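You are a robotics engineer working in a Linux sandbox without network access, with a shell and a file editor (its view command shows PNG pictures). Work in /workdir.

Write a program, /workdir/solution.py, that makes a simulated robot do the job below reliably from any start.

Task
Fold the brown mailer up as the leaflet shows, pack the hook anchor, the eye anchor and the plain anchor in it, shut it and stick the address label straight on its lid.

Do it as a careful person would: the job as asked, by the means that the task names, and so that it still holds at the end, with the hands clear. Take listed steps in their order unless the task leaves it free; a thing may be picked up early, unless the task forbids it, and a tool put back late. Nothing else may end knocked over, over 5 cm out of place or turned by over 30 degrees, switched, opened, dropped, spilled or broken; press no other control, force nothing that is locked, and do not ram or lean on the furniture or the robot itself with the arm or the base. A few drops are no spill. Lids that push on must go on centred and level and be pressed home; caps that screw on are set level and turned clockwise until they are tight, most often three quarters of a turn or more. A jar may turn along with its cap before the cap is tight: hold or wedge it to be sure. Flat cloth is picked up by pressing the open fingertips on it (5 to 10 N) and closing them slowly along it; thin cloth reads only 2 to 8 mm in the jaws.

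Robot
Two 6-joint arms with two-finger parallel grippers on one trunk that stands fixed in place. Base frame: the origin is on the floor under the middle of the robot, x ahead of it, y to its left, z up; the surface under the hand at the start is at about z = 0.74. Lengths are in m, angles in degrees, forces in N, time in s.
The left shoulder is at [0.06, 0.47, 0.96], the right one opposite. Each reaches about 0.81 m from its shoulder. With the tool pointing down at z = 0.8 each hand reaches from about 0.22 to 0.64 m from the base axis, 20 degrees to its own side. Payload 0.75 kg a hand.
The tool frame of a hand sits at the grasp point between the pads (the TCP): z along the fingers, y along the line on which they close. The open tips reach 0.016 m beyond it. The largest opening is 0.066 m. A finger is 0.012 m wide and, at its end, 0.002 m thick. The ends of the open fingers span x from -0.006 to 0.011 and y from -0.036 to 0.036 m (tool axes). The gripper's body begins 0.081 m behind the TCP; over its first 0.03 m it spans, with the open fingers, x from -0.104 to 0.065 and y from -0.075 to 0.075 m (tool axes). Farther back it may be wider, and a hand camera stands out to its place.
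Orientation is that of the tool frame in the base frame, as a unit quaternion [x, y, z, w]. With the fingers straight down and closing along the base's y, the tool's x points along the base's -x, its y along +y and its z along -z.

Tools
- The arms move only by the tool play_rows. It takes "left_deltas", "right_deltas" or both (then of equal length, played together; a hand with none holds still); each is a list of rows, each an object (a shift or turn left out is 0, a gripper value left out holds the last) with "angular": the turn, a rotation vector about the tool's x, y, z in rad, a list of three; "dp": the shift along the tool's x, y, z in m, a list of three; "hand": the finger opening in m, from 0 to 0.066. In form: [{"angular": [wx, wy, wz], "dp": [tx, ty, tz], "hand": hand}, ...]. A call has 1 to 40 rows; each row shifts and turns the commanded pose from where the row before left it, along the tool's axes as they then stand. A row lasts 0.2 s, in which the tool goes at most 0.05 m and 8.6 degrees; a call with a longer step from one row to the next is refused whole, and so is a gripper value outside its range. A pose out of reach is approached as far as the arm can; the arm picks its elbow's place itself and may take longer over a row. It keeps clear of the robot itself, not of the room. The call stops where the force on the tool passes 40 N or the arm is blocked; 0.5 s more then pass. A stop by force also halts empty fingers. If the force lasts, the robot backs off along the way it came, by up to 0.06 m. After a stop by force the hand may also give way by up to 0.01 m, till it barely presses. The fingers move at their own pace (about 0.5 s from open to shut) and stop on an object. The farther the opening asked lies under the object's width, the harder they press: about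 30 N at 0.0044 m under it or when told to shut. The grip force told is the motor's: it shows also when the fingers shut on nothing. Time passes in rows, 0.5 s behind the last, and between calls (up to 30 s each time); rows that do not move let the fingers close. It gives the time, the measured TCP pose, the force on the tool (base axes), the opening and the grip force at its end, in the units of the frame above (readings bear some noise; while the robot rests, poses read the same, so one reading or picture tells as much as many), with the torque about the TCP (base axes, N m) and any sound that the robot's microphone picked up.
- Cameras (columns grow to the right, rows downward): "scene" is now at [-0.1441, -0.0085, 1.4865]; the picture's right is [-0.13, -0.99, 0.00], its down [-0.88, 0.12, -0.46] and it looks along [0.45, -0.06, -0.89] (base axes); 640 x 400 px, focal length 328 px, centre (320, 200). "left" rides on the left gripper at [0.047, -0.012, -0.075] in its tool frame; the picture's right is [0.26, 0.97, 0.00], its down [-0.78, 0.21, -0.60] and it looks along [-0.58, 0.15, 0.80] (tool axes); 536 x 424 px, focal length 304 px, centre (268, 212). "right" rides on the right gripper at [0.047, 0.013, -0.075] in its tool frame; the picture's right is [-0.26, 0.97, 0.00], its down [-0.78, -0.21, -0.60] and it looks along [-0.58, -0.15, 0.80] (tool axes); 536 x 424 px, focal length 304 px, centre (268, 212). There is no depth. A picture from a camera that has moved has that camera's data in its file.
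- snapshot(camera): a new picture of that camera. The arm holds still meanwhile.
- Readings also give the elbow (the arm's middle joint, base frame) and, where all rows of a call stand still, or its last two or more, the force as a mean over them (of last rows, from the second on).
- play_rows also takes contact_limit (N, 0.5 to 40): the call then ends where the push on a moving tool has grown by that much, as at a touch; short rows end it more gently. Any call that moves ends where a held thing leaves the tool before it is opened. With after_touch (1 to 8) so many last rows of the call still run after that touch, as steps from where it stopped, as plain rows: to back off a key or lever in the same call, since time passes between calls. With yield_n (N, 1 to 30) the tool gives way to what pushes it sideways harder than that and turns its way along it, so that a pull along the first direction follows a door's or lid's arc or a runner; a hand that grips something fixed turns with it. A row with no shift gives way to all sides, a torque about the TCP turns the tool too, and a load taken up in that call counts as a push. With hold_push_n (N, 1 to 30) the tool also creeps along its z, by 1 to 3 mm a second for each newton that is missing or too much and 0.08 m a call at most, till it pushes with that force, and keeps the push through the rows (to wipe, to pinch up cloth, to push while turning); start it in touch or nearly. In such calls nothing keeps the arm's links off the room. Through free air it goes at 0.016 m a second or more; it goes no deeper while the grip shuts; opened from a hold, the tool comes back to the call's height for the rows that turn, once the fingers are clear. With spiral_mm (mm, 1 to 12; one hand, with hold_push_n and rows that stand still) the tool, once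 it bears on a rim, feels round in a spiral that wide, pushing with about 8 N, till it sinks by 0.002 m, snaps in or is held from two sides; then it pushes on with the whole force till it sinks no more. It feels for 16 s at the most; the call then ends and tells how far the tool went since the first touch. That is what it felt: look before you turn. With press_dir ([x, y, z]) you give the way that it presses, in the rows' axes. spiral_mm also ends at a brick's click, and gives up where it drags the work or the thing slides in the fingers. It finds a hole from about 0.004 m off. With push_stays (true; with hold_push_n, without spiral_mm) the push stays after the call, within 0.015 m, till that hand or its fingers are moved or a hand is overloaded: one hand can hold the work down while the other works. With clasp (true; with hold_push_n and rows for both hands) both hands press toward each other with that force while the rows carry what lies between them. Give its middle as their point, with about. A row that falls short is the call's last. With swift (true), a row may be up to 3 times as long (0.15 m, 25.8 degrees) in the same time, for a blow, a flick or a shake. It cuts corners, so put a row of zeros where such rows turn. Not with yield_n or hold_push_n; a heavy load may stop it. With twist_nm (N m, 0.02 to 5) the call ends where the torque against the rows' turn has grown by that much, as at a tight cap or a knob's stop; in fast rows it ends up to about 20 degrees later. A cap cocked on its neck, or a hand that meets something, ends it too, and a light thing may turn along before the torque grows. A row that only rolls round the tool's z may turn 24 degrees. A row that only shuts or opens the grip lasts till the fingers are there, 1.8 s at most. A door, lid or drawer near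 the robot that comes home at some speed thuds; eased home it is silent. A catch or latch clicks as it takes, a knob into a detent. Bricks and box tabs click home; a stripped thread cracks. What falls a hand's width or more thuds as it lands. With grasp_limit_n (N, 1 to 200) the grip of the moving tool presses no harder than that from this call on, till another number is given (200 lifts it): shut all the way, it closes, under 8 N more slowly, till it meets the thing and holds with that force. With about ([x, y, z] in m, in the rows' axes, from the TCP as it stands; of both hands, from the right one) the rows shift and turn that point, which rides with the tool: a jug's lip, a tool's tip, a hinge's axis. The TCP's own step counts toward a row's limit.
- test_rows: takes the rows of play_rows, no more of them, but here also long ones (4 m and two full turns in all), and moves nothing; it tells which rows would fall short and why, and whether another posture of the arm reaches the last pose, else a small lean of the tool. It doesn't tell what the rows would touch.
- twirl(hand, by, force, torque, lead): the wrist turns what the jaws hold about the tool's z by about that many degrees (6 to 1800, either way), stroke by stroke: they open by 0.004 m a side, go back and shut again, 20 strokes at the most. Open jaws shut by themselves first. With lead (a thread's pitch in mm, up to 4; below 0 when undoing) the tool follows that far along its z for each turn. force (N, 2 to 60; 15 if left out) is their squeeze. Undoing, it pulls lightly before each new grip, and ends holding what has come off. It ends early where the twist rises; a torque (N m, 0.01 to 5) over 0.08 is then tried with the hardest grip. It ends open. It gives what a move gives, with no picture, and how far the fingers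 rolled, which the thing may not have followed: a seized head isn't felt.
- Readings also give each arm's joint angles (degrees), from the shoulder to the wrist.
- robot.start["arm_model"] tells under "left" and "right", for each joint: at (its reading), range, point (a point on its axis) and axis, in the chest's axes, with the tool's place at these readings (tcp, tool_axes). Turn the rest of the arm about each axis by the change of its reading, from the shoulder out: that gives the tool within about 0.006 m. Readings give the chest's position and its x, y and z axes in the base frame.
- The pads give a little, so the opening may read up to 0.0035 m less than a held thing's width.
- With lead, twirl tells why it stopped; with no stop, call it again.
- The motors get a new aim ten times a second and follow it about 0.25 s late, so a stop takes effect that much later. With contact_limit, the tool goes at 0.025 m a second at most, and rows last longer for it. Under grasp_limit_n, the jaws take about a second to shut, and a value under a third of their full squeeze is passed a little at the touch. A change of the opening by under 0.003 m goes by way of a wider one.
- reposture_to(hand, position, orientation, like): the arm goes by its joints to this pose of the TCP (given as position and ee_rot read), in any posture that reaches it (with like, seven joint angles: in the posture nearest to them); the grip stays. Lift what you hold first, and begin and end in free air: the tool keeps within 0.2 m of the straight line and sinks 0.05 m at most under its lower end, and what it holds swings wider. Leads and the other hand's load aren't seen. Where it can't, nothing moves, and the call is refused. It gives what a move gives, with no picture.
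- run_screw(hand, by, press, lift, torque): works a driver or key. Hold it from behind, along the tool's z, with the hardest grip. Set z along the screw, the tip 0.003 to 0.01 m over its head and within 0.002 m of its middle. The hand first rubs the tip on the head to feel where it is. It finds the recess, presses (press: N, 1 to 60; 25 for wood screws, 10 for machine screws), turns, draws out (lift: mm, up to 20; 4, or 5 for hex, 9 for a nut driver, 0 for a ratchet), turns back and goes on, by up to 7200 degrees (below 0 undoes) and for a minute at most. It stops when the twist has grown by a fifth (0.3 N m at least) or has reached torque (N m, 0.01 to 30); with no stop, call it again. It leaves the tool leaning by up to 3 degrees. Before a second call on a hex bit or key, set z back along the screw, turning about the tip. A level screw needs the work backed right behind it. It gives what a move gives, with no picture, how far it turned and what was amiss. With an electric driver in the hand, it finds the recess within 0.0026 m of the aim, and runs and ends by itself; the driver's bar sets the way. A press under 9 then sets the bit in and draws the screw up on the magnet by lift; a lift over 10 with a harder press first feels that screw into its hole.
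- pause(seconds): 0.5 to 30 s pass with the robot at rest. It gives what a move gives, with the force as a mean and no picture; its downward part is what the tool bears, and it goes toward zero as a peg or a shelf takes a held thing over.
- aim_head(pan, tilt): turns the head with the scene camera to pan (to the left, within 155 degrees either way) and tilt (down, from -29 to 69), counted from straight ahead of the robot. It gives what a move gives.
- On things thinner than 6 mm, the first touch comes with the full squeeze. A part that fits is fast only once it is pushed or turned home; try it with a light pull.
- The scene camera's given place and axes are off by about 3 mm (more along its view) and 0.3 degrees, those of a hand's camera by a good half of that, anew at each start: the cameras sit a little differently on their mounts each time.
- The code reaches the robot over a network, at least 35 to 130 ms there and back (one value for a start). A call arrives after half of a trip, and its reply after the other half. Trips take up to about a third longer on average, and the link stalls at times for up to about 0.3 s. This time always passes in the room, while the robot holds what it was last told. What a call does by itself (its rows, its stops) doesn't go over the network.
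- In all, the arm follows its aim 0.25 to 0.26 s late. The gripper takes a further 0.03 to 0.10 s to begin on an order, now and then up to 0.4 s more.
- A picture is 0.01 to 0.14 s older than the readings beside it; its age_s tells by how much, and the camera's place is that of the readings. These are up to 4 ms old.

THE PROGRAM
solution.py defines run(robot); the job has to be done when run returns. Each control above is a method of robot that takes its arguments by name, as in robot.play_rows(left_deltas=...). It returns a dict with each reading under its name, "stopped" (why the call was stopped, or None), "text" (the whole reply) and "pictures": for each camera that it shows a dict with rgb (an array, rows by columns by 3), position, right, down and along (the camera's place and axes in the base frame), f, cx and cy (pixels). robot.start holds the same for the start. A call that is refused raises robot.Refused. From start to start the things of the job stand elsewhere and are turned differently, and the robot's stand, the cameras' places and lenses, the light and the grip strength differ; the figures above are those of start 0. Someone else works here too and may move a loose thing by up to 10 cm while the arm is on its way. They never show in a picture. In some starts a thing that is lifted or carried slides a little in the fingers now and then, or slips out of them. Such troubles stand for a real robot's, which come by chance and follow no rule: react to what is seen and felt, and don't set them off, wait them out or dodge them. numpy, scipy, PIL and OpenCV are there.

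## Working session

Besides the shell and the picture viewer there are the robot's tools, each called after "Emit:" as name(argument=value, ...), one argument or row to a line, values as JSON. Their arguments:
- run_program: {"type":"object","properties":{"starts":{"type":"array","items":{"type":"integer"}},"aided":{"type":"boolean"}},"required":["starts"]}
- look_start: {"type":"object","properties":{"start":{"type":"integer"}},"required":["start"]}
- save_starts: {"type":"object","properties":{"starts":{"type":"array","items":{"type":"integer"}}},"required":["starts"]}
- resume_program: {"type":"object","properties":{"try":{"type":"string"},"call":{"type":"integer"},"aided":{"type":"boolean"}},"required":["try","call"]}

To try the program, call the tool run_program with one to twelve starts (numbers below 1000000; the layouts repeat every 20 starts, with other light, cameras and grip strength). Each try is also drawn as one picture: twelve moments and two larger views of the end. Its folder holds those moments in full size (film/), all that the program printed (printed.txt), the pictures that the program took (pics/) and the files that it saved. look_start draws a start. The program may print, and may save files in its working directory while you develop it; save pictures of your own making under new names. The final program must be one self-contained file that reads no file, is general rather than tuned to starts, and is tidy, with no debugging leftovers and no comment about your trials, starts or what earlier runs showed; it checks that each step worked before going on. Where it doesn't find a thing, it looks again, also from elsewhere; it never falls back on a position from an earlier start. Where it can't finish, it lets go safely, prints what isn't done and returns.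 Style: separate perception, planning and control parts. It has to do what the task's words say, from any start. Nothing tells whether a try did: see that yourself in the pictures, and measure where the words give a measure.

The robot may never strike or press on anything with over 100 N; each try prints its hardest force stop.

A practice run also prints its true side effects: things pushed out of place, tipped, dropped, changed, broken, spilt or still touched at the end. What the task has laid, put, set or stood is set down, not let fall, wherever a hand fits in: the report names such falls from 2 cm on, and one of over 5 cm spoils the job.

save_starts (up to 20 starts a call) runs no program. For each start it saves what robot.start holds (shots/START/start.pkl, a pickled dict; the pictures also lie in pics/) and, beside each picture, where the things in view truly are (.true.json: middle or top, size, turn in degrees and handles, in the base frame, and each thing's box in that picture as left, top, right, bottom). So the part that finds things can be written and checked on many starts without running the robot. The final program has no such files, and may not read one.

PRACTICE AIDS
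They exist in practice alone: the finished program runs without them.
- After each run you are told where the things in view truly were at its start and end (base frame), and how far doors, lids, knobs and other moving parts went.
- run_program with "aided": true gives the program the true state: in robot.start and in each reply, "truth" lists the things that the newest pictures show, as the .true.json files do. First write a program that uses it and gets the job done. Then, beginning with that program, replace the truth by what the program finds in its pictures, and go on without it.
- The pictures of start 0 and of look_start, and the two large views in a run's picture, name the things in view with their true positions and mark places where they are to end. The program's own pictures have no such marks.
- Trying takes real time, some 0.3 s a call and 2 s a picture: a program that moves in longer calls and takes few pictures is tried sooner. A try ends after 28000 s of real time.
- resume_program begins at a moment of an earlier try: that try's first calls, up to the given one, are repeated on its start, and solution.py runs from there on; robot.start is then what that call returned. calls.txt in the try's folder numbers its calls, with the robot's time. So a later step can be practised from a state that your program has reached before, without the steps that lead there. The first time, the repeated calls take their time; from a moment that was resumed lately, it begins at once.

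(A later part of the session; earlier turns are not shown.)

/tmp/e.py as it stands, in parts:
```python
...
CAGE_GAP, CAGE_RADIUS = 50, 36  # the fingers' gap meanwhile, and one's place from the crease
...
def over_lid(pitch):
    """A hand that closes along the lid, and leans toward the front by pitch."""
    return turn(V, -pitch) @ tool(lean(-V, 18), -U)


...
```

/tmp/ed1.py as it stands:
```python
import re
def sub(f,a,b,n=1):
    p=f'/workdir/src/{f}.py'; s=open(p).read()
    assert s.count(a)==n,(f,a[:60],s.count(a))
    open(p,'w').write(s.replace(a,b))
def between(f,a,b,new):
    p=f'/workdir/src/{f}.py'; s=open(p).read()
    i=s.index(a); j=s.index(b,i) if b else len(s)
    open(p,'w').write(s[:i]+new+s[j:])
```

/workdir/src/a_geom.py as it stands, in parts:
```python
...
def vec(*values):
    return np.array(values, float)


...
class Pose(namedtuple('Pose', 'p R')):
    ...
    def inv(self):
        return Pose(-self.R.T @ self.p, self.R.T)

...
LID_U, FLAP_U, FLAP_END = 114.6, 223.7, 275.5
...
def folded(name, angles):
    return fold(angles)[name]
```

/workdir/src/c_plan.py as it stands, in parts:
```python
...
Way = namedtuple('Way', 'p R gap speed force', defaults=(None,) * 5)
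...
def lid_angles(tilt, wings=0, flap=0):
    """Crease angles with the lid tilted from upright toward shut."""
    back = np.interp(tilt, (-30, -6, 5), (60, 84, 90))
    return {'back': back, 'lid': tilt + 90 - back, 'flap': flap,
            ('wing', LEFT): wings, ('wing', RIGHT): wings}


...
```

View /workdir/runs/071_start459/film.png

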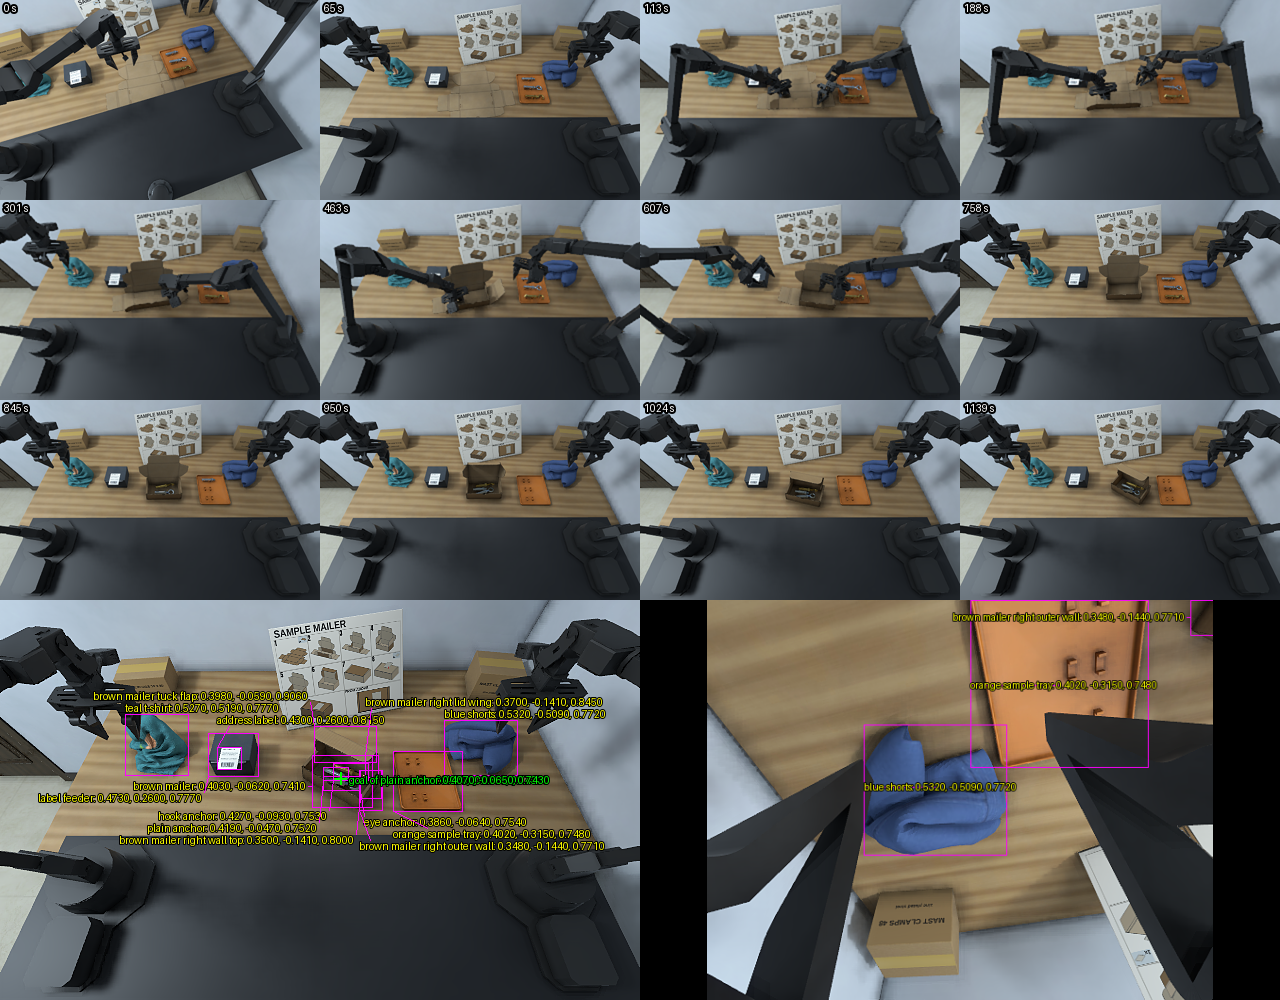

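```bash
cd /workdir; sed -n '/^def sweep/,$p' src/b_percept.py; grep -n "SURE\b.*=\|UNKNOWN.*=" src/b_percept.py
```

```text
def sweep(view, around, angles, reach, spin, panels, count=8):
    """The likeliest places of the mailer within `reach` mm and `spin` degrees of one."""
    maps, rated = line_maps(view, 12), []
    shifts = np.mgrid[-reach:reach + 1:6, -reach:reach + 1:6, 0:1].reshape(3, -1).T
    for yaw in np.arange(-spin, spin + 1, 5):
        place = around @ planar(0, 0, yaw)
        sketch = Sketch(view, view.pose.inv @ place, angles, panels)
        points = place(sketch.place(sketch.flat, angles))
        tangent = (view.project(place(sketch.place(sketch.flat + sketch.along, angles)))
                   - view.project(points))
        ways = np.round(atan2(tangent[:, 1], tangent[:, 0]) / 180 * len(maps)) % len(maps)
        total = sum(view.sample(maps[int(way)], view.project(shifts[:, None] + points[ways == way]),
                                0).sum(1) for way in np.unique(ways))
        rated += [(total[i], Pose(place.p + shifts[i], place.R)) for i in np.argsort(-total)[:30]]
    places = []
    for _, place in sorted(rated, key=lambda item: -item[0]):
        if len(places) < count and all(
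                np.linalg.norm(place.p - other.p) > 15 or abs(wrap(place.yaw - other.yaw)) > 7
                for other in places):
            places.append(place)
    return places


def shade(view, place, angles):
    """0 to 1: how far the picture is dark card where the raised front wall would be."""
    spots = np.mgrid[-104:-62:8, -80:81:16, 0:1].reshape(3, -1).T
    pixels = view.project((place @ folded('front', angles))(spots))
    warmth, _, light = (view.sample(image, pixels, 0) for image in view.against_wood())
    return np.mean(ramp(-light, 0.1, 1.5) * (warmth > -0.25)) if angles['front'] > 60 else 0


def nominal_mount(side):
    """A hand camera's pose from the fingertips."""
    axes = [[0.2563 * side, 0.9666, 0], [-0.7754, 0.2059 * side, -0.597],
            [-0.577, 0.1528 * side, 0.8023]]
    return Pose(vec(43.6, -12.45 * side, -91.5), Rotation.from_matrix(np.transpose(axes)).as_matrix())


FINGER_OUTLINE = np.array([[6.8, 40.4, -11.5], [5.1, 32.9, 0.5], [-4.95, 32.6, -0.2],
                           [-9.65, 33.95, -12.2]])


def measure_mount(view, side):
    """Where a hand camera truly sits, from the outline of the open fingertips."""
    nominal = nominal_mount(side)
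    light = cv2.GaussianBlur(np.exp(view.light), (0, 0), 1.2)

    def misfit(shift):
        total = 0
        for flip in (1, -1):
            corners = view.pixels(Pose(nominal.p + shift, nominal.R).inv(FINGER_OUTLINE * [1, flip, 1]))
            for a, b in zip(corners, corners[1:]):
                normal = unit(b - a) @ [[0, 1], [-1, 0]]
                normal *= np.sign((a - corners.mean(0)) @ normal)
                line = np.linspace(a, b, 9)[1:-1]
                outer, inner = view.sample(light, np.array([line + normal, line - normal]), 0)
                total += np.mean(outer - inner)
        return 0.2 * shift @ shift - total

    guesses = np.mgrid[-3:4:1.5, -3:4:1.5, -3:4:3].reshape(3, -1).T
    best = minimize(misfit, min(guesses, key=misfit) + 0.3, method='Powell', options={'xtol': 0.01})
    return Pose(nominal.p + best.x, nominal.R)


SURE, UNKNOWN = 5, 90       # doubts about a crease's angle
TOPS = [('top', side) for side in HAND]     # too narrow to be looked for by themselves
CREEP = 2                   # how far a bent crease may move between two looks


class Belief:
    """A Kalman filter over both arms' joint offsets, the mailer's place (x, y, z, yaw) and
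    the error of the scene camera's pose; and the angles of the mailer's creases."""

    OFFSETS = {LEFT: slice(0, 6), RIGHT: slice(6, 12), SCENE: slice(16, 22)}

    def __init__(self):
        self.x = np.r_[np.zeros(14), TABLE, np.zeros(7)]
        self.P = np.diag(np.r_[[0.6, 0.6, 0.6, 2.5, 2, 3] * 2, 0, 0, 2, 0, 3, 3, 5, [0.3] * 3] ** 2)
        self.mount = {side: nominal_mount(side) for side in HAND}
        self.angles = dict.fromkeys(NAMES, 0.0)
        self.doubts = dict.fromkeys(NAMES, 0.0)

    def offsets(self, side):
        return self.x[self.OFFSETS[side]].copy()

    @staticmethod
    def place_of(x):
        return Pose(x[12:15].copy(), turn(Z, x[15]))

    @property
    def place(self):
        return self.place_of(self.x)

    def put(self, pose, shift, spin):
        """The mailer is about at this pose, give or take so many mm and degrees."""
        self.x[[12, 13, 15]] = pose.p[0], pose.p[1], pose.yaw
        self.P[[12, 13, 15], [12, 13, 15]] += vec(shift, shift, spin) ** 2

    def doubt(self, shift, spin):
        self.put(self.place, shift, spin)

    def camera(self, side, reading, x=None):
        """A camera's true pose, from its arm's joint angles or the scene camera's read pose."""
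        offsets = (self.x if x is None else x)[self.OFFSETS[side]]
        if side == SCENE:
            return nudged(reading, offsets)
        return forward(side, reading + offsets) @ self.mount[side]

    def expect(self, name, angle, doubt):
        """A crease is about at this angle; with a doubt of UNKNOWN it may be anywhere."""
        self.angles[name], self.doubts[name] = angle, doubt

    def known(self):
        """The panels whose places are known."""
        return [name for name in NAMES if all(self.doubts[n] < UNKNOWN for n in lineage(name))]

    def weigh(self, view, side, reading, guesses):
        """Expects that one of several lists of creases which fits a picture best."""
        def merit(creases):
            for crease in creases:
                self.expect(*crease)
            return self.fit(view, side, reading)[0].merit

        for crease in max(guesses, key=merit, default=()):
            self.expect(*crease)

    def see(self, view, side, reading):
        """Takes in a picture; tells whether the mailer is found in it.

        A crease that is not where it was expected is looked for at all angles."""
        for name, doubt in self.doubts.items():
            self.doubts[name] = doubt and max(doubt, CREEP)
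        fit, accept = self.fit(view, side, reading)
        belied = [name for name in self.known() if self.doubts[name] >= SURE and name not in TOPS
                  and (not found(fit) or belies(fit, name))]
        if belied:
            self.doubts.update(dict.fromkeys(belied, UNKNOWN))
            fit, accept = self.fit(view, side, reading)
        if not found(fit):
            return False
        accept()
        seen, before = self.camera(side, reading).inv @ self.place, self.known()
        for name in NAMES if side != SCENE else ():
            if self.doubts[name] == UNKNOWN and PANELS[name].parent in self.known():
                angle = scan(view, seen, self.angles, name)
                if angle is not None:
                    self.expect(name, angle, SURE)
        if self.known() != before:
            self.fit(view, side, reading)[1]()
        return True

    def fit(self, view, side, reading):
        """The mailer's fit to a picture, and a function that takes it into the belief."""
        loose = [name for name in self.known() if self.doubts[name]]
        P = self.P.copy()
        if side != SCENE:
            joints = np.arange(len(P))[self.OFFSETS[side]]
            P[joints, joints] += vec(0.05, 0.06, 0.06, 0.15, 0.12, 0.15) ** 2
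        seen = self.camera(side, reading).inv @ self.place

        def nudge(x):
            change = seen.inv @ self.camera(side, reading, x).inv @ self.place_of(x)
            return np.r_[change.p, np.degrees(rotvec(change.R))]

        H = slope(nudge, self.x)
        prior = np.diag(np.r_[np.zeros(6), [self.doubts[name] for name in loose]] ** 2)
        prior[:6, :6] = H @ P @ H.T + np.diag([0.1] * 3 + [0.01] * 3)
        fit = track(view, seen, self.angles, prior, loose, self.known())

        def accept():
            gain = P @ H.T @ np.linalg.inv(prior[:6, :6])
            after = np.linalg.inv(np.linalg.inv(prior) + fit.information)
            self.x = self.x + gain @ fit.x[:6]
            self.P = P - gain @ (prior - after)[:6, :6] @ gain.T
            for name, change, variance in zip(loose, fit.x[6:], np.diag(after)[6:]):
                self.expect(name, self.angles[name] + change, np.sqrt(variance))

        return fit, accept

    def search(self, view, around, reach, spin):
        """Looks for the mailer at a pose and all around it, in the scene camera's picture."""
        def settled(place, favour=0):
            prior = np.diag(vec(6, 6, 2, 0.3, 0.3, 3) ** 2)
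            fit = track(view, view.pose.inv @ place, self.angles, prior, panels=self.known())
            place = nudged(place, fit.x)
            return fit.merit + 25 * shade(view, place, self.angles) + favour, fit, place

        reading, view.pose = view.pose, self.camera(SCENE, view.pose)
        options = [settled(around, 4)]
        if options[0][1].score < 0.76:
            options += map(settled, sweep(view, around, self.angles, reach, spin, self.known()))
        _, fit, place = max(options, key=lambda option: option[0])
        view.pose = reading
        if not found(fit):
            return False
        self.put(place, 8, 3)
        return self.see(view, SCENE, reading)
392:SURE, UNKNOWN = 5, 90       # doubts about a crease's angle
```

```bash
cd /workdir; cat > /tmp/g2.py <<'E'
import numpy as np; np.set_printoptions(precision=1,suppress=True)
exec(''.join(open(f'/workdir/src/{n}.py').read() for n in 'a_geom b_percept b_things b_watch c_plan'.split()))
from scipy.optimize import brentq
def state(w,du=0,dz=0,B=86):
    f=w.p+w.R[:,1]*-25+vec(du,0,dz); r=w.p+w.R[:,1]*25+vec(du,0,dz)
    if f[0]>r[0]: f,r=r,f
    L=brentq(lambda L: folded('lid',{'back':B,'lid':L}).inv(r)[2],-40,100)
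    T=brentq(lambda T: folded('flap',{'back':B,'lid':L,'flap':T}).inv(f)[2],20,160)
    P=folded('flap',{'back':B,'lid':L,'flap':T}); R=P.inv(f)[0]-FLAP_U
    al=np.degrees(np.arccos(P.R[:,0]@(f-r)/50))
    return L,T,R,al,P(vec(FLAP_U+52,0,0))[[0,2]]
def mk(pt):
    def cage(tilt,flap):
        R=over_lid(np.interp(tilt,*pt)); point=folded('flap',lid_angles(tilt,0,flap))(vec(FLAP_U+CAGE_RADIUS,-15,0))
        return Way(point-R[:,1]*26,R,50,5)
    return cage
for pt in (((25,42,62,68),(-4,4,21,25)),((25,42,62,71.5),(-8,-3,16,25))):
    print(pt); c=mk(pt)
    for t,fl in [(np.interp(a,(61,106),(-5,42)),a) for a in (70,79,88,97,106)]+[(48,114),(54,117),(62,117),(68,112),(71.5,109)]:
        print('%3.0f %3.0f'%(t,fl),' | '.join('L%3.0f T%3.0f R%2.0f a%2.0f %s'%state(c(t,fl),*d) for d in ((0,0),(0,4),(5,0))))
E
python3 /tmp/g2.py
```

```text
((25, 42, 62, 68), (-4, 4, 21, 25))
  4  70 L  3 T 80 R49 a 7 [ 12.6 179.9] | L  3 T 76 R50 a12 [ 13.6 183.9] | L  0 T 83 R49 a 7 [ 17.3 180. ]
 14  79 L 13 T 85 R47 a 8 [ -9.1 164.9] | L 13 T 80 R48 a 3 [ -8.4 169.3] | L 11 T 88 R48 a 9 [ -3.8 164.9]
 23  88 L 24 T 89 R44 a24 [-27.1 145.5] | L 24 T 85 R45 a19 [-26.8 150.3] | L 21 T 94 R45 a26 [-21.  145.6]
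 33  97 L 35 T 95 R41 a37 [-38.8 123.3] | L 34 T 92 R42 a32 [-38.8 128.3] | L 32 T101 R43 a40 [-32. 124.]
 42 106 L 45 T102 R39 a50 [-43.7 100.4] | L 43 T 99 R40 a45 [-44.1 105.6] | L 42 T109 R42 a53 [-36.5 102.2]
 48 114 L 50 T109 R40 a57 [-41.   88.2] | L 48 T107 R41 a52 [-41.5  93.3] | L 47 T116 R44 a60 [-34.2  91.2]
 54 117 L 56 T112 R41 a59 [-41.1  77.7] | L 53 T110 R42 a55 [-41.6  82.9] | L 53 T118 R44 a63 [-34.7  81.1]
 62 117 L 64 T112 R40 a61 [-42.8  63.1] | L 61 T111 R41 a57 [-43.3  68.7] | L 61 T118 R43 a65 [-36.7  66.5]
 68 112 L 72 T107 R36 a60 [-46.7  49.4] | L 68 T107 R38 a56 [-47.4  55.3] | L 70 T115 R39 a65 [-40.2  52.1]
 72 109 L 77 T104 R32 a62 [-48.3  39. ] | L 74 T104 R34 a59 [-49.2  45.2] | L 76 T112 R35 a69 [-41.   41.3]
((25, 42, 62, 71.5), (-8, -3, 16, 25))
  4  70 L  3 T 80 R49 a 3 [ 12.3 179.9] | L  3 T 76 R50 a 8 [ 13.3 183.9] | L  0 T 83 R49 a 3 [ 17.2 180. ]
 14  79 L 14 T 84 R46 a12 [-10.1 164.8] | L 13 T 80 R47 a 7 [ -9.4 169.2] | L 11 T 88 R47 a13 [ -4.7 164.7]
 23  88 L 26 T 88 R42 a28 [-28.9 144.8] | L 25 T 84 R43 a23 [-28.5 149.8] | L 22 T 94 R43 a30 [-22.7 144.8]
 33  97 L 37 T 94 R37 a43 [-41.7 120.9] | L 36 T 90 R38 a37 [-41.7 126.4] | L 34 T100 R39 a46 [-34.5 121.5]
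 42 106 L 49 T101 R32 a59 [-46.9  94.6] | L 47 T 98 R34 a53 [-47.6 100.7] | L 46 T109 R35 a63 [-39.1  96.5]
 48 114 L 54 T109 R34 a66 [-42.5  82.2] | L 51 T107 R35 a61 [-43.5  88. ] | L 50 T116 R38 a70 [-35.3  85.4]
 54 117 L 59 T112 R35 a69 [-41.7  72. ] | L 56 T110 R37 a64 [-42.6  77.8] | L 56 T119 R39 a73 [-34.9  75.7]
 62 117 L 67 T112 R35 a69 [-42.6  58.1] | L 63 T111 R37 a64 [-43.6  64.1] | L 64 T119 R38 a73 [-36.1  61.6]
 68 112 L 73 T107 R33 a65 [-46.4  46. ] | L 70 T106 R35 a61 [-47.4  52.2] | L 72 T115 R36 a71 [-39.5  48.8]
 72 109 L 77 T104 R32 a62 [-48.3  39. ] | L 74 T104 R34 a59 [-49.2  45.2] | L 76 T112 R35 a69 [-41.   41.3]
```

```bash
cd /workdir; sed -i 's/B=86)/B=91)/; s/for d in ((0,0),(0,4),(5,0))/for d in ((0,3),(5,3),(-4,0,87))/; s/for a in (70,79,88,97,106)/for a in (79,88,97,106)/' /tmp/g2.py; sed -i 's/^for pt in .*/for pt in (((25,42,62,68),(-4,4,21,25)),((25,42,62,71.5),(-10,-4,15,25))):/' /tmp/g2.py; python3 /tmp/g2.py
```

```text
((25, 42, 62, 68), (-4, 4, 21, 25))
 14  79 L  5 T 85 R48 a 6 [ -8.6 168.1] | L  3 T 88 R48 a 6 [ -3.4 168.1] | L 14 T 83 R47 a 8 [-13.1 164.9]
 23  88 L 16 T 91 R45 a22 [-26.1 149. ] | L 13 T 96 R46 a24 [-20.1 149.2] | L 25 T 86 R44 a22 [-31.6 145.5]
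 33  97 L 26 T 99 R43 a36 [-37.2 127.5] | L 23 T104 R45 a39 [-30.4 128.5] | L 36 T 91 R40 a35 [-43.7 123.1]
 42 106 L 36 T107 R42 a50 [-41.8 105.9] | L 32 T113 R45 a52 [-34.7 108.2] | L 46 T 98 R37 a47 [-49.1  99.7]
 48 114 L 40 T114 R44 a57 [-39.4  94.8] | L 37 T120 R48 a59 [-32.7  98.2] | L 51 T105 R38 a54 [-46.3  86.8]
 54 117 L 46 T117 R45 a60 [-39.9  84.8] | L 42 T122 R49 a62 [-33.6  88.7] | L 56 T108 R39 a57 [-46.2  76.1]
 62 117 L 54 T118 R44 a62 [-42.   70.5] | L 51 T123 R48 a65 [-36.3  74.6] | L 64 T107 R38 a58 [-47.8  61.5]
 68 112 L 62 T114 R41 a63 [-45.7  56.6] | L 60 T121 R44 a67 [-40.   60.1] | L 72 T102 R35 a56 [-52.   48.3]
 72 109 L 68 T112 R36 a66 [-46.9  45.9] | L 67 T119 R40 a72 [-40.8  49.3] | L 77 T 98 R31 a57 [-54.1  38.2]
((25, 42, 62, 71.5), (-10, -4, 15, 25))
 14  79 L  6 T 84 R47 a12 [ -9.9 168. ] | L  3 T 88 R47 a12 [ -4.5 167.9] | L 15 T 81 R46 a13 [-14.9 164.7]
 23  88 L 17 T 90 R43 a29 [-28.6 148.1] | L 14 T 95 R44 a30 [-22.3 148.2] | L 27 T 84 R40 a28 [-34.7 144.5]
 33  97 L 28 T 97 R39 a44 [-40.6 124.6] | L 25 T104 R41 a47 [-33.4 125.6] | L 39 T 89 R35 a42 [-47.9 120.1]
 42 106 L 40 T106 R35 a61 [-45.   99.7] | L 36 T113 R39 a64 [-37.5 102.4] | L 50 T 95 R30 a57 [-53.4  93.3]
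 48 114 L 44 T115 R38 a68 [-41.1  88.5] | L 40 T121 R42 a70 [-34.2  92.4] | L 55 T105 R31 a65 [-48.5  79.7]
 54 117 L 49 T118 R39 a71 [-40.6  78.8] | L 46 T124 R43 a73 [-34.3  83.2] | L 60 T108 R32 a67 [-47.2  69.2]
 62 117 L 57 T119 R39 a72 [-41.7  65. ] | L 55 T124 R43 a75 [-36.   69.3] | L 67 T107 R32 a67 [-47.9  55.3]
 68 112 L 64 T115 R37 a69 [-45.2  53. ] | L 62 T121 R41 a73 [-39.3  56.7] | L 74 T101 R31 a61 [-52.1  44.5]
 72 109 L 68 T112 R36 a66 [-46.9  45.9] | L 67 T119 R40 a72 [-40.8  49.3] | L 77 T 98 R31 a57 [-54.1  38.2]
```

```bash
cd /workdir; sed -i 's/\*-25/*-22.5/; s/\*25+/*22.5+/; s/(f-r)\/50/(f-r)\/45/; s/\*26,R,50/*23.5,R,45/; s/^for pt in .*/for pt in (((25,42,62,68),(-4,4,21,25)),((25,42,62,68),(-6,2,21,25))):/' /tmp/g2.py; python3 /tmp/g2.py; sed -n '/^def scan/,/^def line_maps/p' src/b_percept.py; grep -n "def found" -A16 src/b_percept.py; grep -n "merit" src/b_percept.py | head -4
```

```text
((25, 42, 62, 68), (-4, 4, 21, 25))
 14  79 L  8 T 82 R43 a 5 [-13.6 168.1] | L  5 T 85 R43 a 6 [ -8.5 167.9] | L 17 T 79 R42 a 7 [-18.1 164.8]
 23  88 L 19 T 89 R40 a22 [-31.2 147.3] | L 16 T 94 R41 a25 [-25.3 147.2] | L 28 T 83 R38 a22 [-36.6 144.1]
 33  97 L 29 T 97 R37 a37 [-41.7 123.9] | L 26 T103 R39 a41 [-34.8 124.4] | L 39 T 88 R35 a35 [-48.2 120.1]
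 42 106 L 39 T106 R36 a52 [-44.8 100.6] | L 36 T113 R39 a56 [-37.5 102.5] | L 49 T 96 R32 a48 [-52.2  95.2]
 48 114 L 44 T115 R38 a60 [-41.1  88.7] | L 41 T121 R41 a63 [-34.4  91.9] | L 54 T105 R33 a57 [-48.1  81.3]
 54 117 L 49 T118 R39 a64 [-40.6  78.5] | L 46 T124 R42 a67 [-34.4  82.2] | L 59 T108 R33 a60 [-47.2  70.3]
 62 117 L 58 T119 R38 a66 [-41.6  64.2] | L 55 T125 R42 a70 [-35.8  68. ] | L 67 T107 R32 a60 [-48.   55.7]
 68 112 L 66 T115 R35 a67 [-44.7  50.5] | L 64 T122 R38 a72 [-38.5  54. ] | L 74 T101 R30 a58 [-52.1  42.8]
 72 109 L 72 T113 R31 a70 [-45.3  40.4] | L 70 T121 R34 a77 [-38.4  43.7] | L 80 T 97 R26 a58 [-54.3  33.2]
((25, 42, 62, 68), (-6, 2, 21, 25))
 14  79 L  8 T 82 R43 a 7 [-14.  168.1] | L  5 T 85 R43 a 8 [ -8.9 167.9] | L 17 T 79 R42 a 8 [-18.6 164.8]
 23  88 L 19 T 88 R39 a24 [-32. 147.] | L 16 T 93 R40 a27 [-26.  146.9] | L 29 T 82 R37 a24 [-37.5 143.8]
 33  97 L 30 T 97 R36 a40 [-42.5 123.2] | L 27 T103 R38 a43 [-35.5 123.6] | L 39 T 88 R34 a36 [-49.2 119.4]
 42 106 L 40 T106 R35 a55 [-45.3  99.3] | L 37 T113 R37 a59 [-38.  101.3] | L 50 T 95 R30 a50 [-53.1  93.9]
 48 114 L 44 T115 R37 a63 [-41.3  87.7] | L 41 T121 R40 a65 [-34.5  90.9] | L 55 T105 R32 a58 [-48.4  80.2]
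 54 117 L 50 T118 R38 a65 [-40.6  77.9] | L 47 T124 R42 a68 [-34.4  81.6] | L 60 T108 R32 a61 [-47.2  69.6]
 62 117 L 58 T119 R38 a66 [-41.6  64.2] | L 55 T125 R42 a70 [-35.8  68. ] | L 67 T107 R32 a60 [-48.   55.7]
 68 112 L 66 T115 R35 a67 [-44.7  50.5] | L 64 T122 R38 a72 [-38.5  54. ] | L 74 T101 R30 a58 [-52.1  42.8]
 72 109 L 72 T113 R31 a70 [-45.3  40.4] | L 70 T121 R34 a77 [-38.4  43.7] | L 80 T 97 R26 a58 [-54.3  33.2]
def scan(view, seen, angles, name):
    """The angle at which a crease puts its panel best on the picture's lines, or None."""
    index, merits = NAMES.index(name), {}
    for angle in range(-20, 126, 4):
        probes = Probes(view, seen, {**angles, name: angle}, 10, [name, *children(name)])
        if probes.count:
            scores = probes.scores(np.zeros(probes.count), 2)[probes.beside == index]
            merits[angle] = np.nansum(scores - 1.4 * CHANCE)
    best = max(merits, key=merits.get, default=None)
    return best if merits and merits[best] > 1.2 else None


def line_maps(view, count):
254:def found(fit):
255-    return fit.score > 0.53 and fit.merit > 7
256-
257-
258-def track(view, seen, angles, prior, loose=(), panels=NAMES):
259-    """Fits the mailer to a picture: a nudge of `seen`, then changes of the loose creases.
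260-
261-    `prior` is the covariance of these. Many guesses drawn from it are let settle on the
262-    lines near them; the best one is probed anew."""
263-    def state(x):
264-        changed = {name: angles.get(name, 0) + d for name, d in zip(loose, x[6:])}
265-        return nudged(seen, x), {**angles, **changed}
266-
267-    x, stiffness, random = np.zeros(len(prior)), np.linalg.inv(prior), np.random.default_rng(0)
268-    for reach, count, share in ((60, 150, 1.2), (20, 40, 0.3), (6, 1, 0)):
269-        probes = Probes(view, *state(x), reach, panels)
270-        if probes.count < 6:
251:Fit = namedtuple('Fit', 'x information score pieces merit panels')
255:    return fit.score > 0.53 and fit.merit > 7
284:        merits = np.nansum(scores - CHANCE, 1) - 0.4 * (guesses @ stiffness * guesses).sum(1)
285:        best = np.argmax(merits)
```

```bash
cd /workdir; ls; wc -l src/*; cat mk.sh; ls /tmp/ed1.py /tmp/g2.py
```

```text
__pycache__
dev
mk.sh
mont.py
old
pics
pr.sh
runs
shots
solution.py
src
start0
v
   319 src/a_geom.py
   524 src/b_percept.py
   131 src/b_things.py
   104 src/b_watch.py
   231 src/c_control.py
   637 src/c_plan.py
   107 src/d_hands.py
   495 src/e_job.py
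   188 src/z_dev.py
  2736 total
#!/bin/bash
# usage: mk.sh "RESUME" "UNTIL"   |   mk.sh final
cd /workdir
cat src/a_geom.py src/b_percept.py src/b_things.py src/b_watch.py src/c_plan.py src/c_control.py src/d_hands.py src/e_job.py > solution.py
if [ "$1" != final ]; then cat src/z_dev.py >> solution.py; echo "RESUME=${1:-None}; UNTIL=${2:-None}; $3" >> solution.py; fi
python3 -m py_compile solution.py && wc -l solution.py
/tmp/ed1.py
/tmp/g2.py
```

```bash
cd /workdir; cat src/e_job.py
```

```text
# ======================================================================================
# The job
# ======================================================================================

class Job:
    """The steps of the job. Each goes by what it finds, so that it can be begun anew."""

    TRIES = 4

    def __init__(self, robot):
        self.arms = Arms(robot)
        self.eyes = Eyes(self.arms)
        self.hands = Hands(self.arms, self.eyes)
        self.belief = self.eyes.belief
        self.nipped = set()         # the creases at which the fingers have bent an edge up
        self.rolled = []            # the sides that are locked
        self.picked = set()         # the anchors that have been lifted
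        self.packed = []            # where anchors lie in the mailer, in its frame
        self.is_shut = False
        self.is_laid = False        # whether the label has touched the lid

    def steps(self):
        return [('gauge the arms', self.gauge),
                *[(f'raise the {WALLS[end]} wall', partial(self.raise_wall, end)) for end in WALLS],
                *[(f'{what} on the {HAND[side]}', partial(step, side)) for side in (RIGHT, LEFT)
                  for what, step in (('fold the ears in', self.fold_ears), ('roll the side', self.roll_side))],
                ('seat the sides', self.seat_sides),
                *[(f'pack the {anchor.name} anchor', partial(self.pack, anchor)) for anchor in ANCHORS],
                ('bend the wings', self.bend_wings), ('bend the flap', self.bend_flap),
                ('square the wings', self.square_wings), ('shut the lid', self.shut_lid),
                ('stick the label on', self.stick_label), ('smooth the label', self.smooth_label),
                ('have the lid shut', self.keep_shut), ('have the label straight', self.check_label)]

    def attempt(self, name, step):
        """Does a step, beginning anew where it goes wrong; tells whether it is done."""
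        for _ in range(self.TRIES):
            try:
                self.hands.park()
                self.eyes.survey()
                step()
                return True
            except (Failed, self.arms.robot.Refused) as trouble:
                print(f'Trying to {name}: {trouble}.')
                self.nipped.clear()
                self.hands.let_go()
        return False

    def angle(self, name):
        return self.hands.angle(name)

    def expect(self, *creases):
        for crease in creases:
            self.belief.expect(*crease)

    def unsettle(self, *names):
        """These creases are about to be worked on; where they end is open till then."""
        self.expect(*[(name, self.belief.angles[name], UNKNOWN) for name in names])

    def gauge(self):
        for plans in zip(*map(plan_views, HAND)):
            x, y, _ = np.clip(self.belief.place.p, (300, -40, 0), (380, 10, 0))
            self.arms.frame = on_table(x, y)
            self.hands.hover(*plans)
            self.hands.look(*plans)

    def bring(self, wish, plans):
        """Slides the mailer to where there is room and reach for the plans."""
        for stroke in range(8):
            here, angles, obstacles = self.belief.place, self.belief.angles, self.eyes.obstacles()
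            site = choose_site(here, wish, angles, plans, obstacles, 4 + 2 * stroke)
            if site is None:
                return
            route = choose_route(here, site, angles, obstacles)
            if self.is_shut:
                presses = {side: Pose(vec(0, side * 95, LID_TOP), astride(side, 25)) for side in HAND}
            elif self.angle('front') < 8:
                presses, route = choose_presses(route, obstacles)
            else:
                presses = {side: Pose(vec(-12, side * 135, CARD), astride(side, 0)) for side in HAND}
            require(len(route) > 1, 'the mailer is out of reach')
            self.slide(route[1:], presses)
        raise Failed('the mailer does not come to its place')

    def slide(self, route, presses):
        def plans():
            place = self.belief.place
            path = [planar(*(place.inv @ pose).p[:2], pose.yaw - place.yaw) for pose in route]
            if self.rolled and not self.is_shut:
                return [plan_carry(self.rolled[0], path)]
            return [plan_drag(side, press, path) for side, press in presses.items()]

        self.hands.hover(*plans())
        self.hands.look(*plans())
        moves = plans()
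        for part in ('near', 'work', 'leave'):
            self.hands.play(part, *moves)
        self.belief.put(route[-1], 8, 4)
        self.hands.park()
        self.eyes.survey()

    def nip(self, plan, crease):
        """Bends a flat edge up far enough for a finger to get under it."""
        for _ in range(4):
            if self.angle(crease) > (4.5 if crease in self.nipped else 9):
                return
            self.hands.approach(plan)
            self.unsettle(crease)
            self.hands.play('work', plan, grasp_limit_n=6)
            held = self.hands.holds(plan.side, 52.5)
            self.hands.play('leave', plan, grasp_limit_n=200)
            if held:
                self.nipped.add(crease)
            self.expect((crease, 12 if held else 1, 6))
            self.hands.look(plan)
        raise Failed('the edge does not come up')

    def raise_wall(self, end):
        hands, wall, ear = self.hands, WALLS[end], ('ear', end, RIGHT)
        start = self.angle(wall)
        if start > 75:
            return
        holds = {FRONT: [plan_hold(LEFT, 25, 30, 35, V)],
                 BACK: [plan_hold(LEFT, 5, 20, 20, V), plan_hold(LEFT, -20, 204, 10, V)]}[end]
        if start < 30:
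            grasp, swing = plan_ear_scoop(end), plan_wall(end)
            later = [plan_ear_nip(BACK), plan_ear_scoop(BACK), plan_wall(BACK)] if end == FRONT else []
            self.bring(on_table(340, 15, 5), [*holds, plan_ear_nip(end), grasp, swing, *later])
            if start < 8:
                self.nip(plan_ear_nip(end), ear)
            grasp = plan_ear_scoop(end, self.angle(ear))
        else:
            grasp, swing, holds = plan_ear_pinch(end, start, self.angle(ear)), plan_wall(end, start), holds[-1:]
            self.bring(on_table(340, 15, 5), [*holds, grasp, swing])
        hands.hover(grasp._replace(hover=grasp.hover[:1]))
        hands.hold(holds[0])
        hands.approach(grasp)
        self.unsettle(wall, ear)
        hands.play('work', grasp)
        require(hands.holds(RIGHT, 0.9), 'the ear is not in the fingers')
        hands.play('near', swing, learn=False)
        for hold, next_hold in zip(holds, holds[1:]):
            hands.release(hold)
            hands.hold(next_hold, looking=False)
        hands.play('work', swing)
        self.arms.wait(WALL_WAIT[end])
        hands.play('leave', swing)
        self.expect((wall, 85, 8), (ear, 0, 8), (('ear', end, LEFT), {FRONT: -13, BACK: -1}[end], 4))
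        hands.release(holds[-1])
        hands.look(swing)
        require(self.angle(wall) > 75, 'the wall does not stand')

    def fold_ears(self, side):
        hands, hold, nip = self.hands, plan_side_hold(side), plan_side_nip(side)
        sweeps = {end: plan_ear(end, side) for end in (BACK, FRONT) if self.angle(('ear', end, side)) < 72}
        if not sweeps:
            return
        wish = {RIGHT: on_table(345, 40, 5), LEFT: on_table(355, -90, -5)}[side]
        later = [plan_erect(side), plan_side_scoop(side), plan_side_roll(side)] if not self.rolled else []
        self.bring(wish, [hold, nip, *sweeps.values(), *later])
        self.nip(nip, ('inner', side))
        hands.hold(hold)
        hands.hover(plan_ear_view(side))
        self.eyes.look(side)
        for end, sweep_in in sweeps.items():
            ear = ('ear', end, side)
            hands.hover(sweep_in)
            hands.play('near', sweep_in)
            self.unsettle(ear)
            hands.play('work', sweep_in)
            self.arms.wait(12)
            hands.play('leave', sweep_in)
            self.expect((ear, 88, 10))
            hands.look(sweep_in)
            require(self.angle(ear) > 72, 'an ear sprang back')
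        hands.release(hold)

    def roll_side(self, side):
        hands, hold = self.hands, plan_side_hold(side)
        outer, top, inner = creases = [(name, side) for name in ('outer', 'top', 'inner')]
        nip, scoop = plan_side_nip(side), plan_side_scoop(side)
        erect = [] if self.rolled else [plan_erect(side)]

        def rolling():
            return plan_side_roll(side, *[self.belief.angles[crease] for crease in creases])

        if self.angle(outer) < 84:
            wish = {RIGHT: on_table(345, 40, 5), LEFT: on_table(350, -95, -5)}[side]
            flat = self.angle(outer) < 22
            plans = [nip, scoop, plan_side_roll(side)] if flat else [rolling()]
            self.bring(wish, [hold, *erect, *plans, plan_side_lock(side, 8)])
            if flat:
                self.nip(nip, inner)
            hands.hold(hold)
            for plan in erect:
                hands.hover(plan)
                hands.play('work', plan)
                self.expect(*[(wall, 86, 3) for wall in WALLS.values()])
            if flat:
                hands.approach(scoop)
                self.unsettle(outer)
                hands.play('work', scoop)
                hands.play('leave', scoop)
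                self.expect((outer, 39, 10), (inner, 15, 6))
            hands.hover(plan_side_roll(side))
            self.eyes.look(side)
            require(self.belief.angles[outer] > 22, 'the side did not come up')
            roll = rolling()
            hands.play('near', roll)
            self.expect((outer, 51, 10), (top, 32, 4), (inner, 68, 12))
            self.lock_side(side, roll)
            hands.release(hold)
            self.eyes.look(side)
            require(self.angle(outer) > 84, 'the side did not lock')
        self.expect((outer, 90, 0), (top, 82, 0), (inner, 98, 0), *[(('ear', end, side), 90, 0) for end in WALLS])
        self.rolled.append(side)

    def lock_side(self, side, roll):
        """Rolls a side in, and works its two tabs home by their clicks."""
        arms, hands = self.arms, self.hands
        arms.clicks = 0
        hands.play('work', roll)
        for force in (8, 14, 20) if hands.holds(side, 6, 13) else ():
            lock = plan_side_lock(side, force)
            hands.play('work', lock)
            if arms.clicks >= 2:
                break
            arms.move(side, Way(gap=13, force=0 * Z), *lock.hover)
        if arms.clicks:
            self.expect((('outer', side), 90, 5), (('top', side), 80, 4), (('inner', side), 100, 4))
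        hands.play('leave', plan_side_lock(side, 0) if arms.clicks else roll)

    def lid_tilt(self):
        return self.angle('back') + self.angle('lid') - 90

    def come_to_packing_place(self):
        plans = [*plan_show(), plan_lay(WORLD), plan_tack(), plan_smooth(LABEL_SPOT)]
        if not self.is_shut:
            plans += [*[plan(side, -6) for side in HAND for plan in (plan_wing_bend, plan_wing_squeeze)],
                      *map(plan_seat, HAND), plan_put(ANCHORS[0], -U, LEFT), plan_flap(-6),
                      plan_steady(), plan_lower(-6, 60), plan_tuck(), plan_press()]
        self.bring(on_table(390, -25), plans)

    def seat_sides(self):
        self.come_to_packing_place()
        plans = [plan_seat(side) for side in HAND]
        self.hands.work(*plans)
        require(all(self.arms.at(side).p[2] < LID_TOP + 8 for side in HAND), 'a side stands too high')
        self.hands.play('leave', *plans)
        for side in HAND:
            self.expect((('outer', side), 90, 0), (('top', side), 86, 0), (('inner', side), 94, 0))

    def pack(self, anchor):
        hands = self.hands
        self.come_to_packing_place()
        if anchor.name in self.picked and self.lies_inside(anchor):
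            return
        hands.park()
        pick, put = self.pick(anchor)
        source, self.arms.frame = self.arms.frame, self.belief.place
        try:
            hands.play('hover', put, carrying=True)
            hands.look(put)
            for part in ('near', 'work'):
                hands.play(part, put, carrying=True)
            require(hands.holds(RIGHT, ANCHOR_THINNEST), 'the anchor has slipped')
        except Failed:
            if hands.holds(RIGHT, ANCHOR_THINNEST):
                self.put_back(pick, put, source)
            raise
        hands.play('leave', put)
        require(self.lies_inside(anchor), 'the anchor is not in the mailer')

    def pick(self, anchor):
        """Lifts an anchor; gives the plans for picking it and for laying it in."""
        arms, eyes, hands = self.arms, self.eyes, self.hands

        def packing(pose):
            arms.frame = on_table(*pose.p[:2], pose.yaw)
            plans = choose_packing(anchor, arms.frame, pose.p[2] - TABLE, self.belief.place, self.belief.angles)
            require(plans, 'the anchor is out of reach')
            return plans

        pose = eyes.anchor(anchor)
        for _ in range(3):
            hands.hover(packing(pose)[0])
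            expected, pose = pose, eyes.anchor_near(anchor, pose)
            if np.linalg.norm(pose.p - expected.p) < 25:
                break
        pick, put = packing(pose)
        hands.hover(pick)
        hands.play('near', pick)
        height = pose.p[2] - TABLE
        for along in (0, -3, 3, -6, 7, 0):
            pick = plan_pick(pick.hover[0].R, height, along)
            hands.play('work', pick)
            if hands.holds(RIGHT, *ANCHOR_WIDTH):
                self.picked.add(anchor.name)
                hands.play('leave', pick, carrying=True)
                return pick, put
            if hands.holds(RIGHT, -1, ANCHOR_WIDTH[0]):
                height = min(height, 12.5)
        raise Failed('the anchor is not in the fingers')

    def put_back(self, pick, put, source):
        here = self.arms.at(RIGHT)
        self.arms.move(RIGHT, Way(backed(here, max(95 - here.p[2], 0)), speed=10), *put.leave[-2:])
        self.arms.frame = source
        for part in ('hover', 'near', 'work', 'leave'):
            self.hands.play(part, plan_put_back(pick))

    def lies_inside(self, anchor):
        """Looks whether an anchor lies in the mailer, and notes where."""
        peek = plan_peek()
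        self.hands.hover(peek)
        self.hands.look(peek)
        place = self.belief.place
        others = [Block(place @ other.pose, *other[1:]) for other in self.packed]
        score, pose = find_anchor(self.eyes.view(RIGHT), anchor, place @ planar(0, 0, 0, 11), 70, others)
        self.hands.play('leave', peek)
        inside = score > 0.45 and (np.abs(place.inv(pose.p)[:2]) < (WALL_U, WING_V)).all()
        if inside:
            middle = pose @ planar(anchor.length / 2 - GRIP, 0)
            self.packed.append(Block(place.inv @ middle, vec(anchor.length / 2, 6), 30))
        return inside

    def bend_wings(self):
        self.come_to_packing_place()
        self.work_wings(plan_wing_bend, 40, 58)

    def square_wings(self):
        self.work_wings(plan_wing_squeeze, 88, 99)

    def work_wings(self, planner, least, expected):
        """Works on those wings, both at once, that are not yet bent as far as `least`."""
        hands, wings = self.hands, [('wing', side) for side in HAND]
        sides = [side for side in HAND if self.angle(('wing', side)) < least]
        if not sides:
            return
        plans = [planner(side, self.lid_tilt()) for side in sides]
        hands.hover(*plans)
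        hands.look(*plans)
        plans = [planner(side, self.lid_tilt()) for side in sides]
        hands.play('near', *plans)
        self.unsettle(*[('wing', side) for side in sides])
        hands.play('work', *plans)
        hands.play('leave', *plans)
        self.expect(*[(('wing', side), expected, 10) for side in sides], ('lid', self.angle('lid'), 3))
        hands.look(*plans)
        require(min(map(self.angle, wings)) > least, 'a wing sprang back')

    def bend_flap(self):
        if self.angle('flap') > 40:
            return
        self.hands.hover(plan_flap(self.lid_tilt()))
        self.eyes.look(RIGHT)
        plan = plan_flap(self.lid_tilt())
        self.hands.play('near', plan)
        self.unsettle('flap')
        self.hands.play('work', plan)
        self.hands.play('leave', plan)
        self.expect(('flap', 60, 10), ('lid', self.angle('lid'), 3))
        self.hands.look(plan)
        require(self.angle('flap') > 40, 'the flap sprang back')

    def shut_lid(self):
        hands, hold, press = self.hands, plan_steady(), plan_press()
        if self.lid_tilt() < 84:
            hands.hold(hold)
            if self.lid_tilt() < 68:
                self.tuck_flap()
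            else:
                hands.approach(press)
            hands.play('work', press)
            self.arms.wait(10)
            hands.play('leave', press)
            hands.release(hold)
            require(self.lid_is_down(), 'the lid sprang back')
        self.expect(*[(name, 90, 0) for name in ('front', 'back', 'lid', 'flap', ('wing', LEFT), ('wing', RIGHT))])
        self.is_shut = True

    def tuck_flap(self):
        def lowering():
            return plan_lower(self.lid_tilt(), self.angle('flap'))

        self.hands.hover(lowering())
        self.eyes.look(RIGHT)
        lower = lowering()
        self.hands.play('near', lower)
        self.unsettle('lid')
        self.hands.play('work', lower, learn=True)
        for part in ('hover', 'work'):
            self.hands.play(part, plan_tuck())

    def lid_is_down(self):
        """Looks whether the lid is shut, ajar or half open."""
        self.hands.hover(plan_press())
        self.expect(('back', 90, 2))
        self.eyes.look(RIGHT, [('lid', 90, 5), ('flap', 90, 0)], [('lid', 76, 5), ('flap', 92, 3)],
                       [('lid', 53, 8), ('flap', 55, 8)])
        return self.lid_tilt() > 84

    def keep_shut(self):
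        self.is_shut = self.lid_is_down()
        self.shut_lid()

    def peel_label(self):
        arms, eyes, hands, peel = self.arms, self.eyes, self.hands, plan_peel()
        arms.frame = eyes.feeder
        hands.hover(peel)
        place = find_label(eyes.view(LEFT), eyes.feeder, 30, 18)
        require(place, 'the label is not where it was')
        arms.frame = eyes.feeder = place
        hands.play('near', peel)
        hands.play('work', peel)
        hands.keeping.add(LEFT)
        hands.play('leave', peel)

    def label_in_hand(self):
        """How the label lies off in the left hand's fingers, seen by the right hand's camera."""
        arms, (show, watch) = self.arms, plan_show()
        arms.frame = self.belief.place
        self.hands.hover(watch)
        self.hands.look(watch)
        self.hands.play('hover', show)
        plane = Pose(arms.arm[LEFT].pose.p, arms.frame.R @ turn(V, LABEL_DIP)) @ planar(LABEL_AHEAD, 0)
        place = find_label(self.eyes.view(RIGHT), plane, 20, 24)
        if not place:
            self.hands.keeping.clear()
        require(place, 'the label is not in the fingers')
        return plane.inv @ place

    def label_on_lid(self):
        """The label's pose on the lid, in the mailer's frame; None if it is not there."""
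        watch = plan_show()[1]
        self.hands.hover(watch)
        self.hands.look(watch)
        lid = self.belief.place @ planar(0, 0, 0, LID_TOP + 1)
        place = find_label(self.eyes.view(RIGHT), lid, 60, 24)
        return place and lid.inv @ place

    def stick_label(self):
        hands, tack = self.hands, plan_tack()
        if LEFT not in hands.keeping:
            if self.is_laid and self.label_on_lid():
                return
            self.come_to_packing_place()
            self.keep_shut()
            self.peel_label()
        lay = plan_lay(self.label_in_hand())
        for part in ('hover', 'near'):
            hands.play(part, lay)
        hands.keeping.clear()
        self.is_laid = True
        hands.play('work', lay)
        hands.hover(tack)
        hands.play('near', tack)
        hands.play('work', tack)
        hands.play('leave', lay)
        hands.play('leave', tack)
        require(self.label_on_lid(), 'the label is not on the lid')

    def smooth_label(self):
        site = self.label_on_lid()
        require(site, 'the label is not on the lid')
        for part in ('hover', 'near', 'work', 'leave'):
            self.hands.play(part, plan_smooth(site))

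    def check_label(self):
        site = self.label_on_lid()
        require(site, 'the label is not on the lid')
        require(abs(site.yaw) < 5, f'the label lies askew by {abs(site.yaw):.0f} degrees')

    def withdraw(self):
        """Leaves both hands empty and clear of the work."""
        try:
            if self.hands.keeping:
                self.arms.frame = self.eyes.feeder
                for part in ('hover', 'near', 'work', 'leave'):
                    self.hands.play(part, plan_unpeel())
                self.hands.keeping.clear()
            self.hands.park()
        except (Failed, self.arms.robot.Refused) as trouble:
            print(f'Trying to withdraw: {trouble}.')


def run(robot):
    job = Job(robot)
    steps_left = job.steps()
    while steps_left and job.attempt(*steps_left[0]):
        steps_left.pop(0)
    if steps_left:
        print('Not done:', '; '.join(name for name, _ in steps_left))
    job.withdraw()
```

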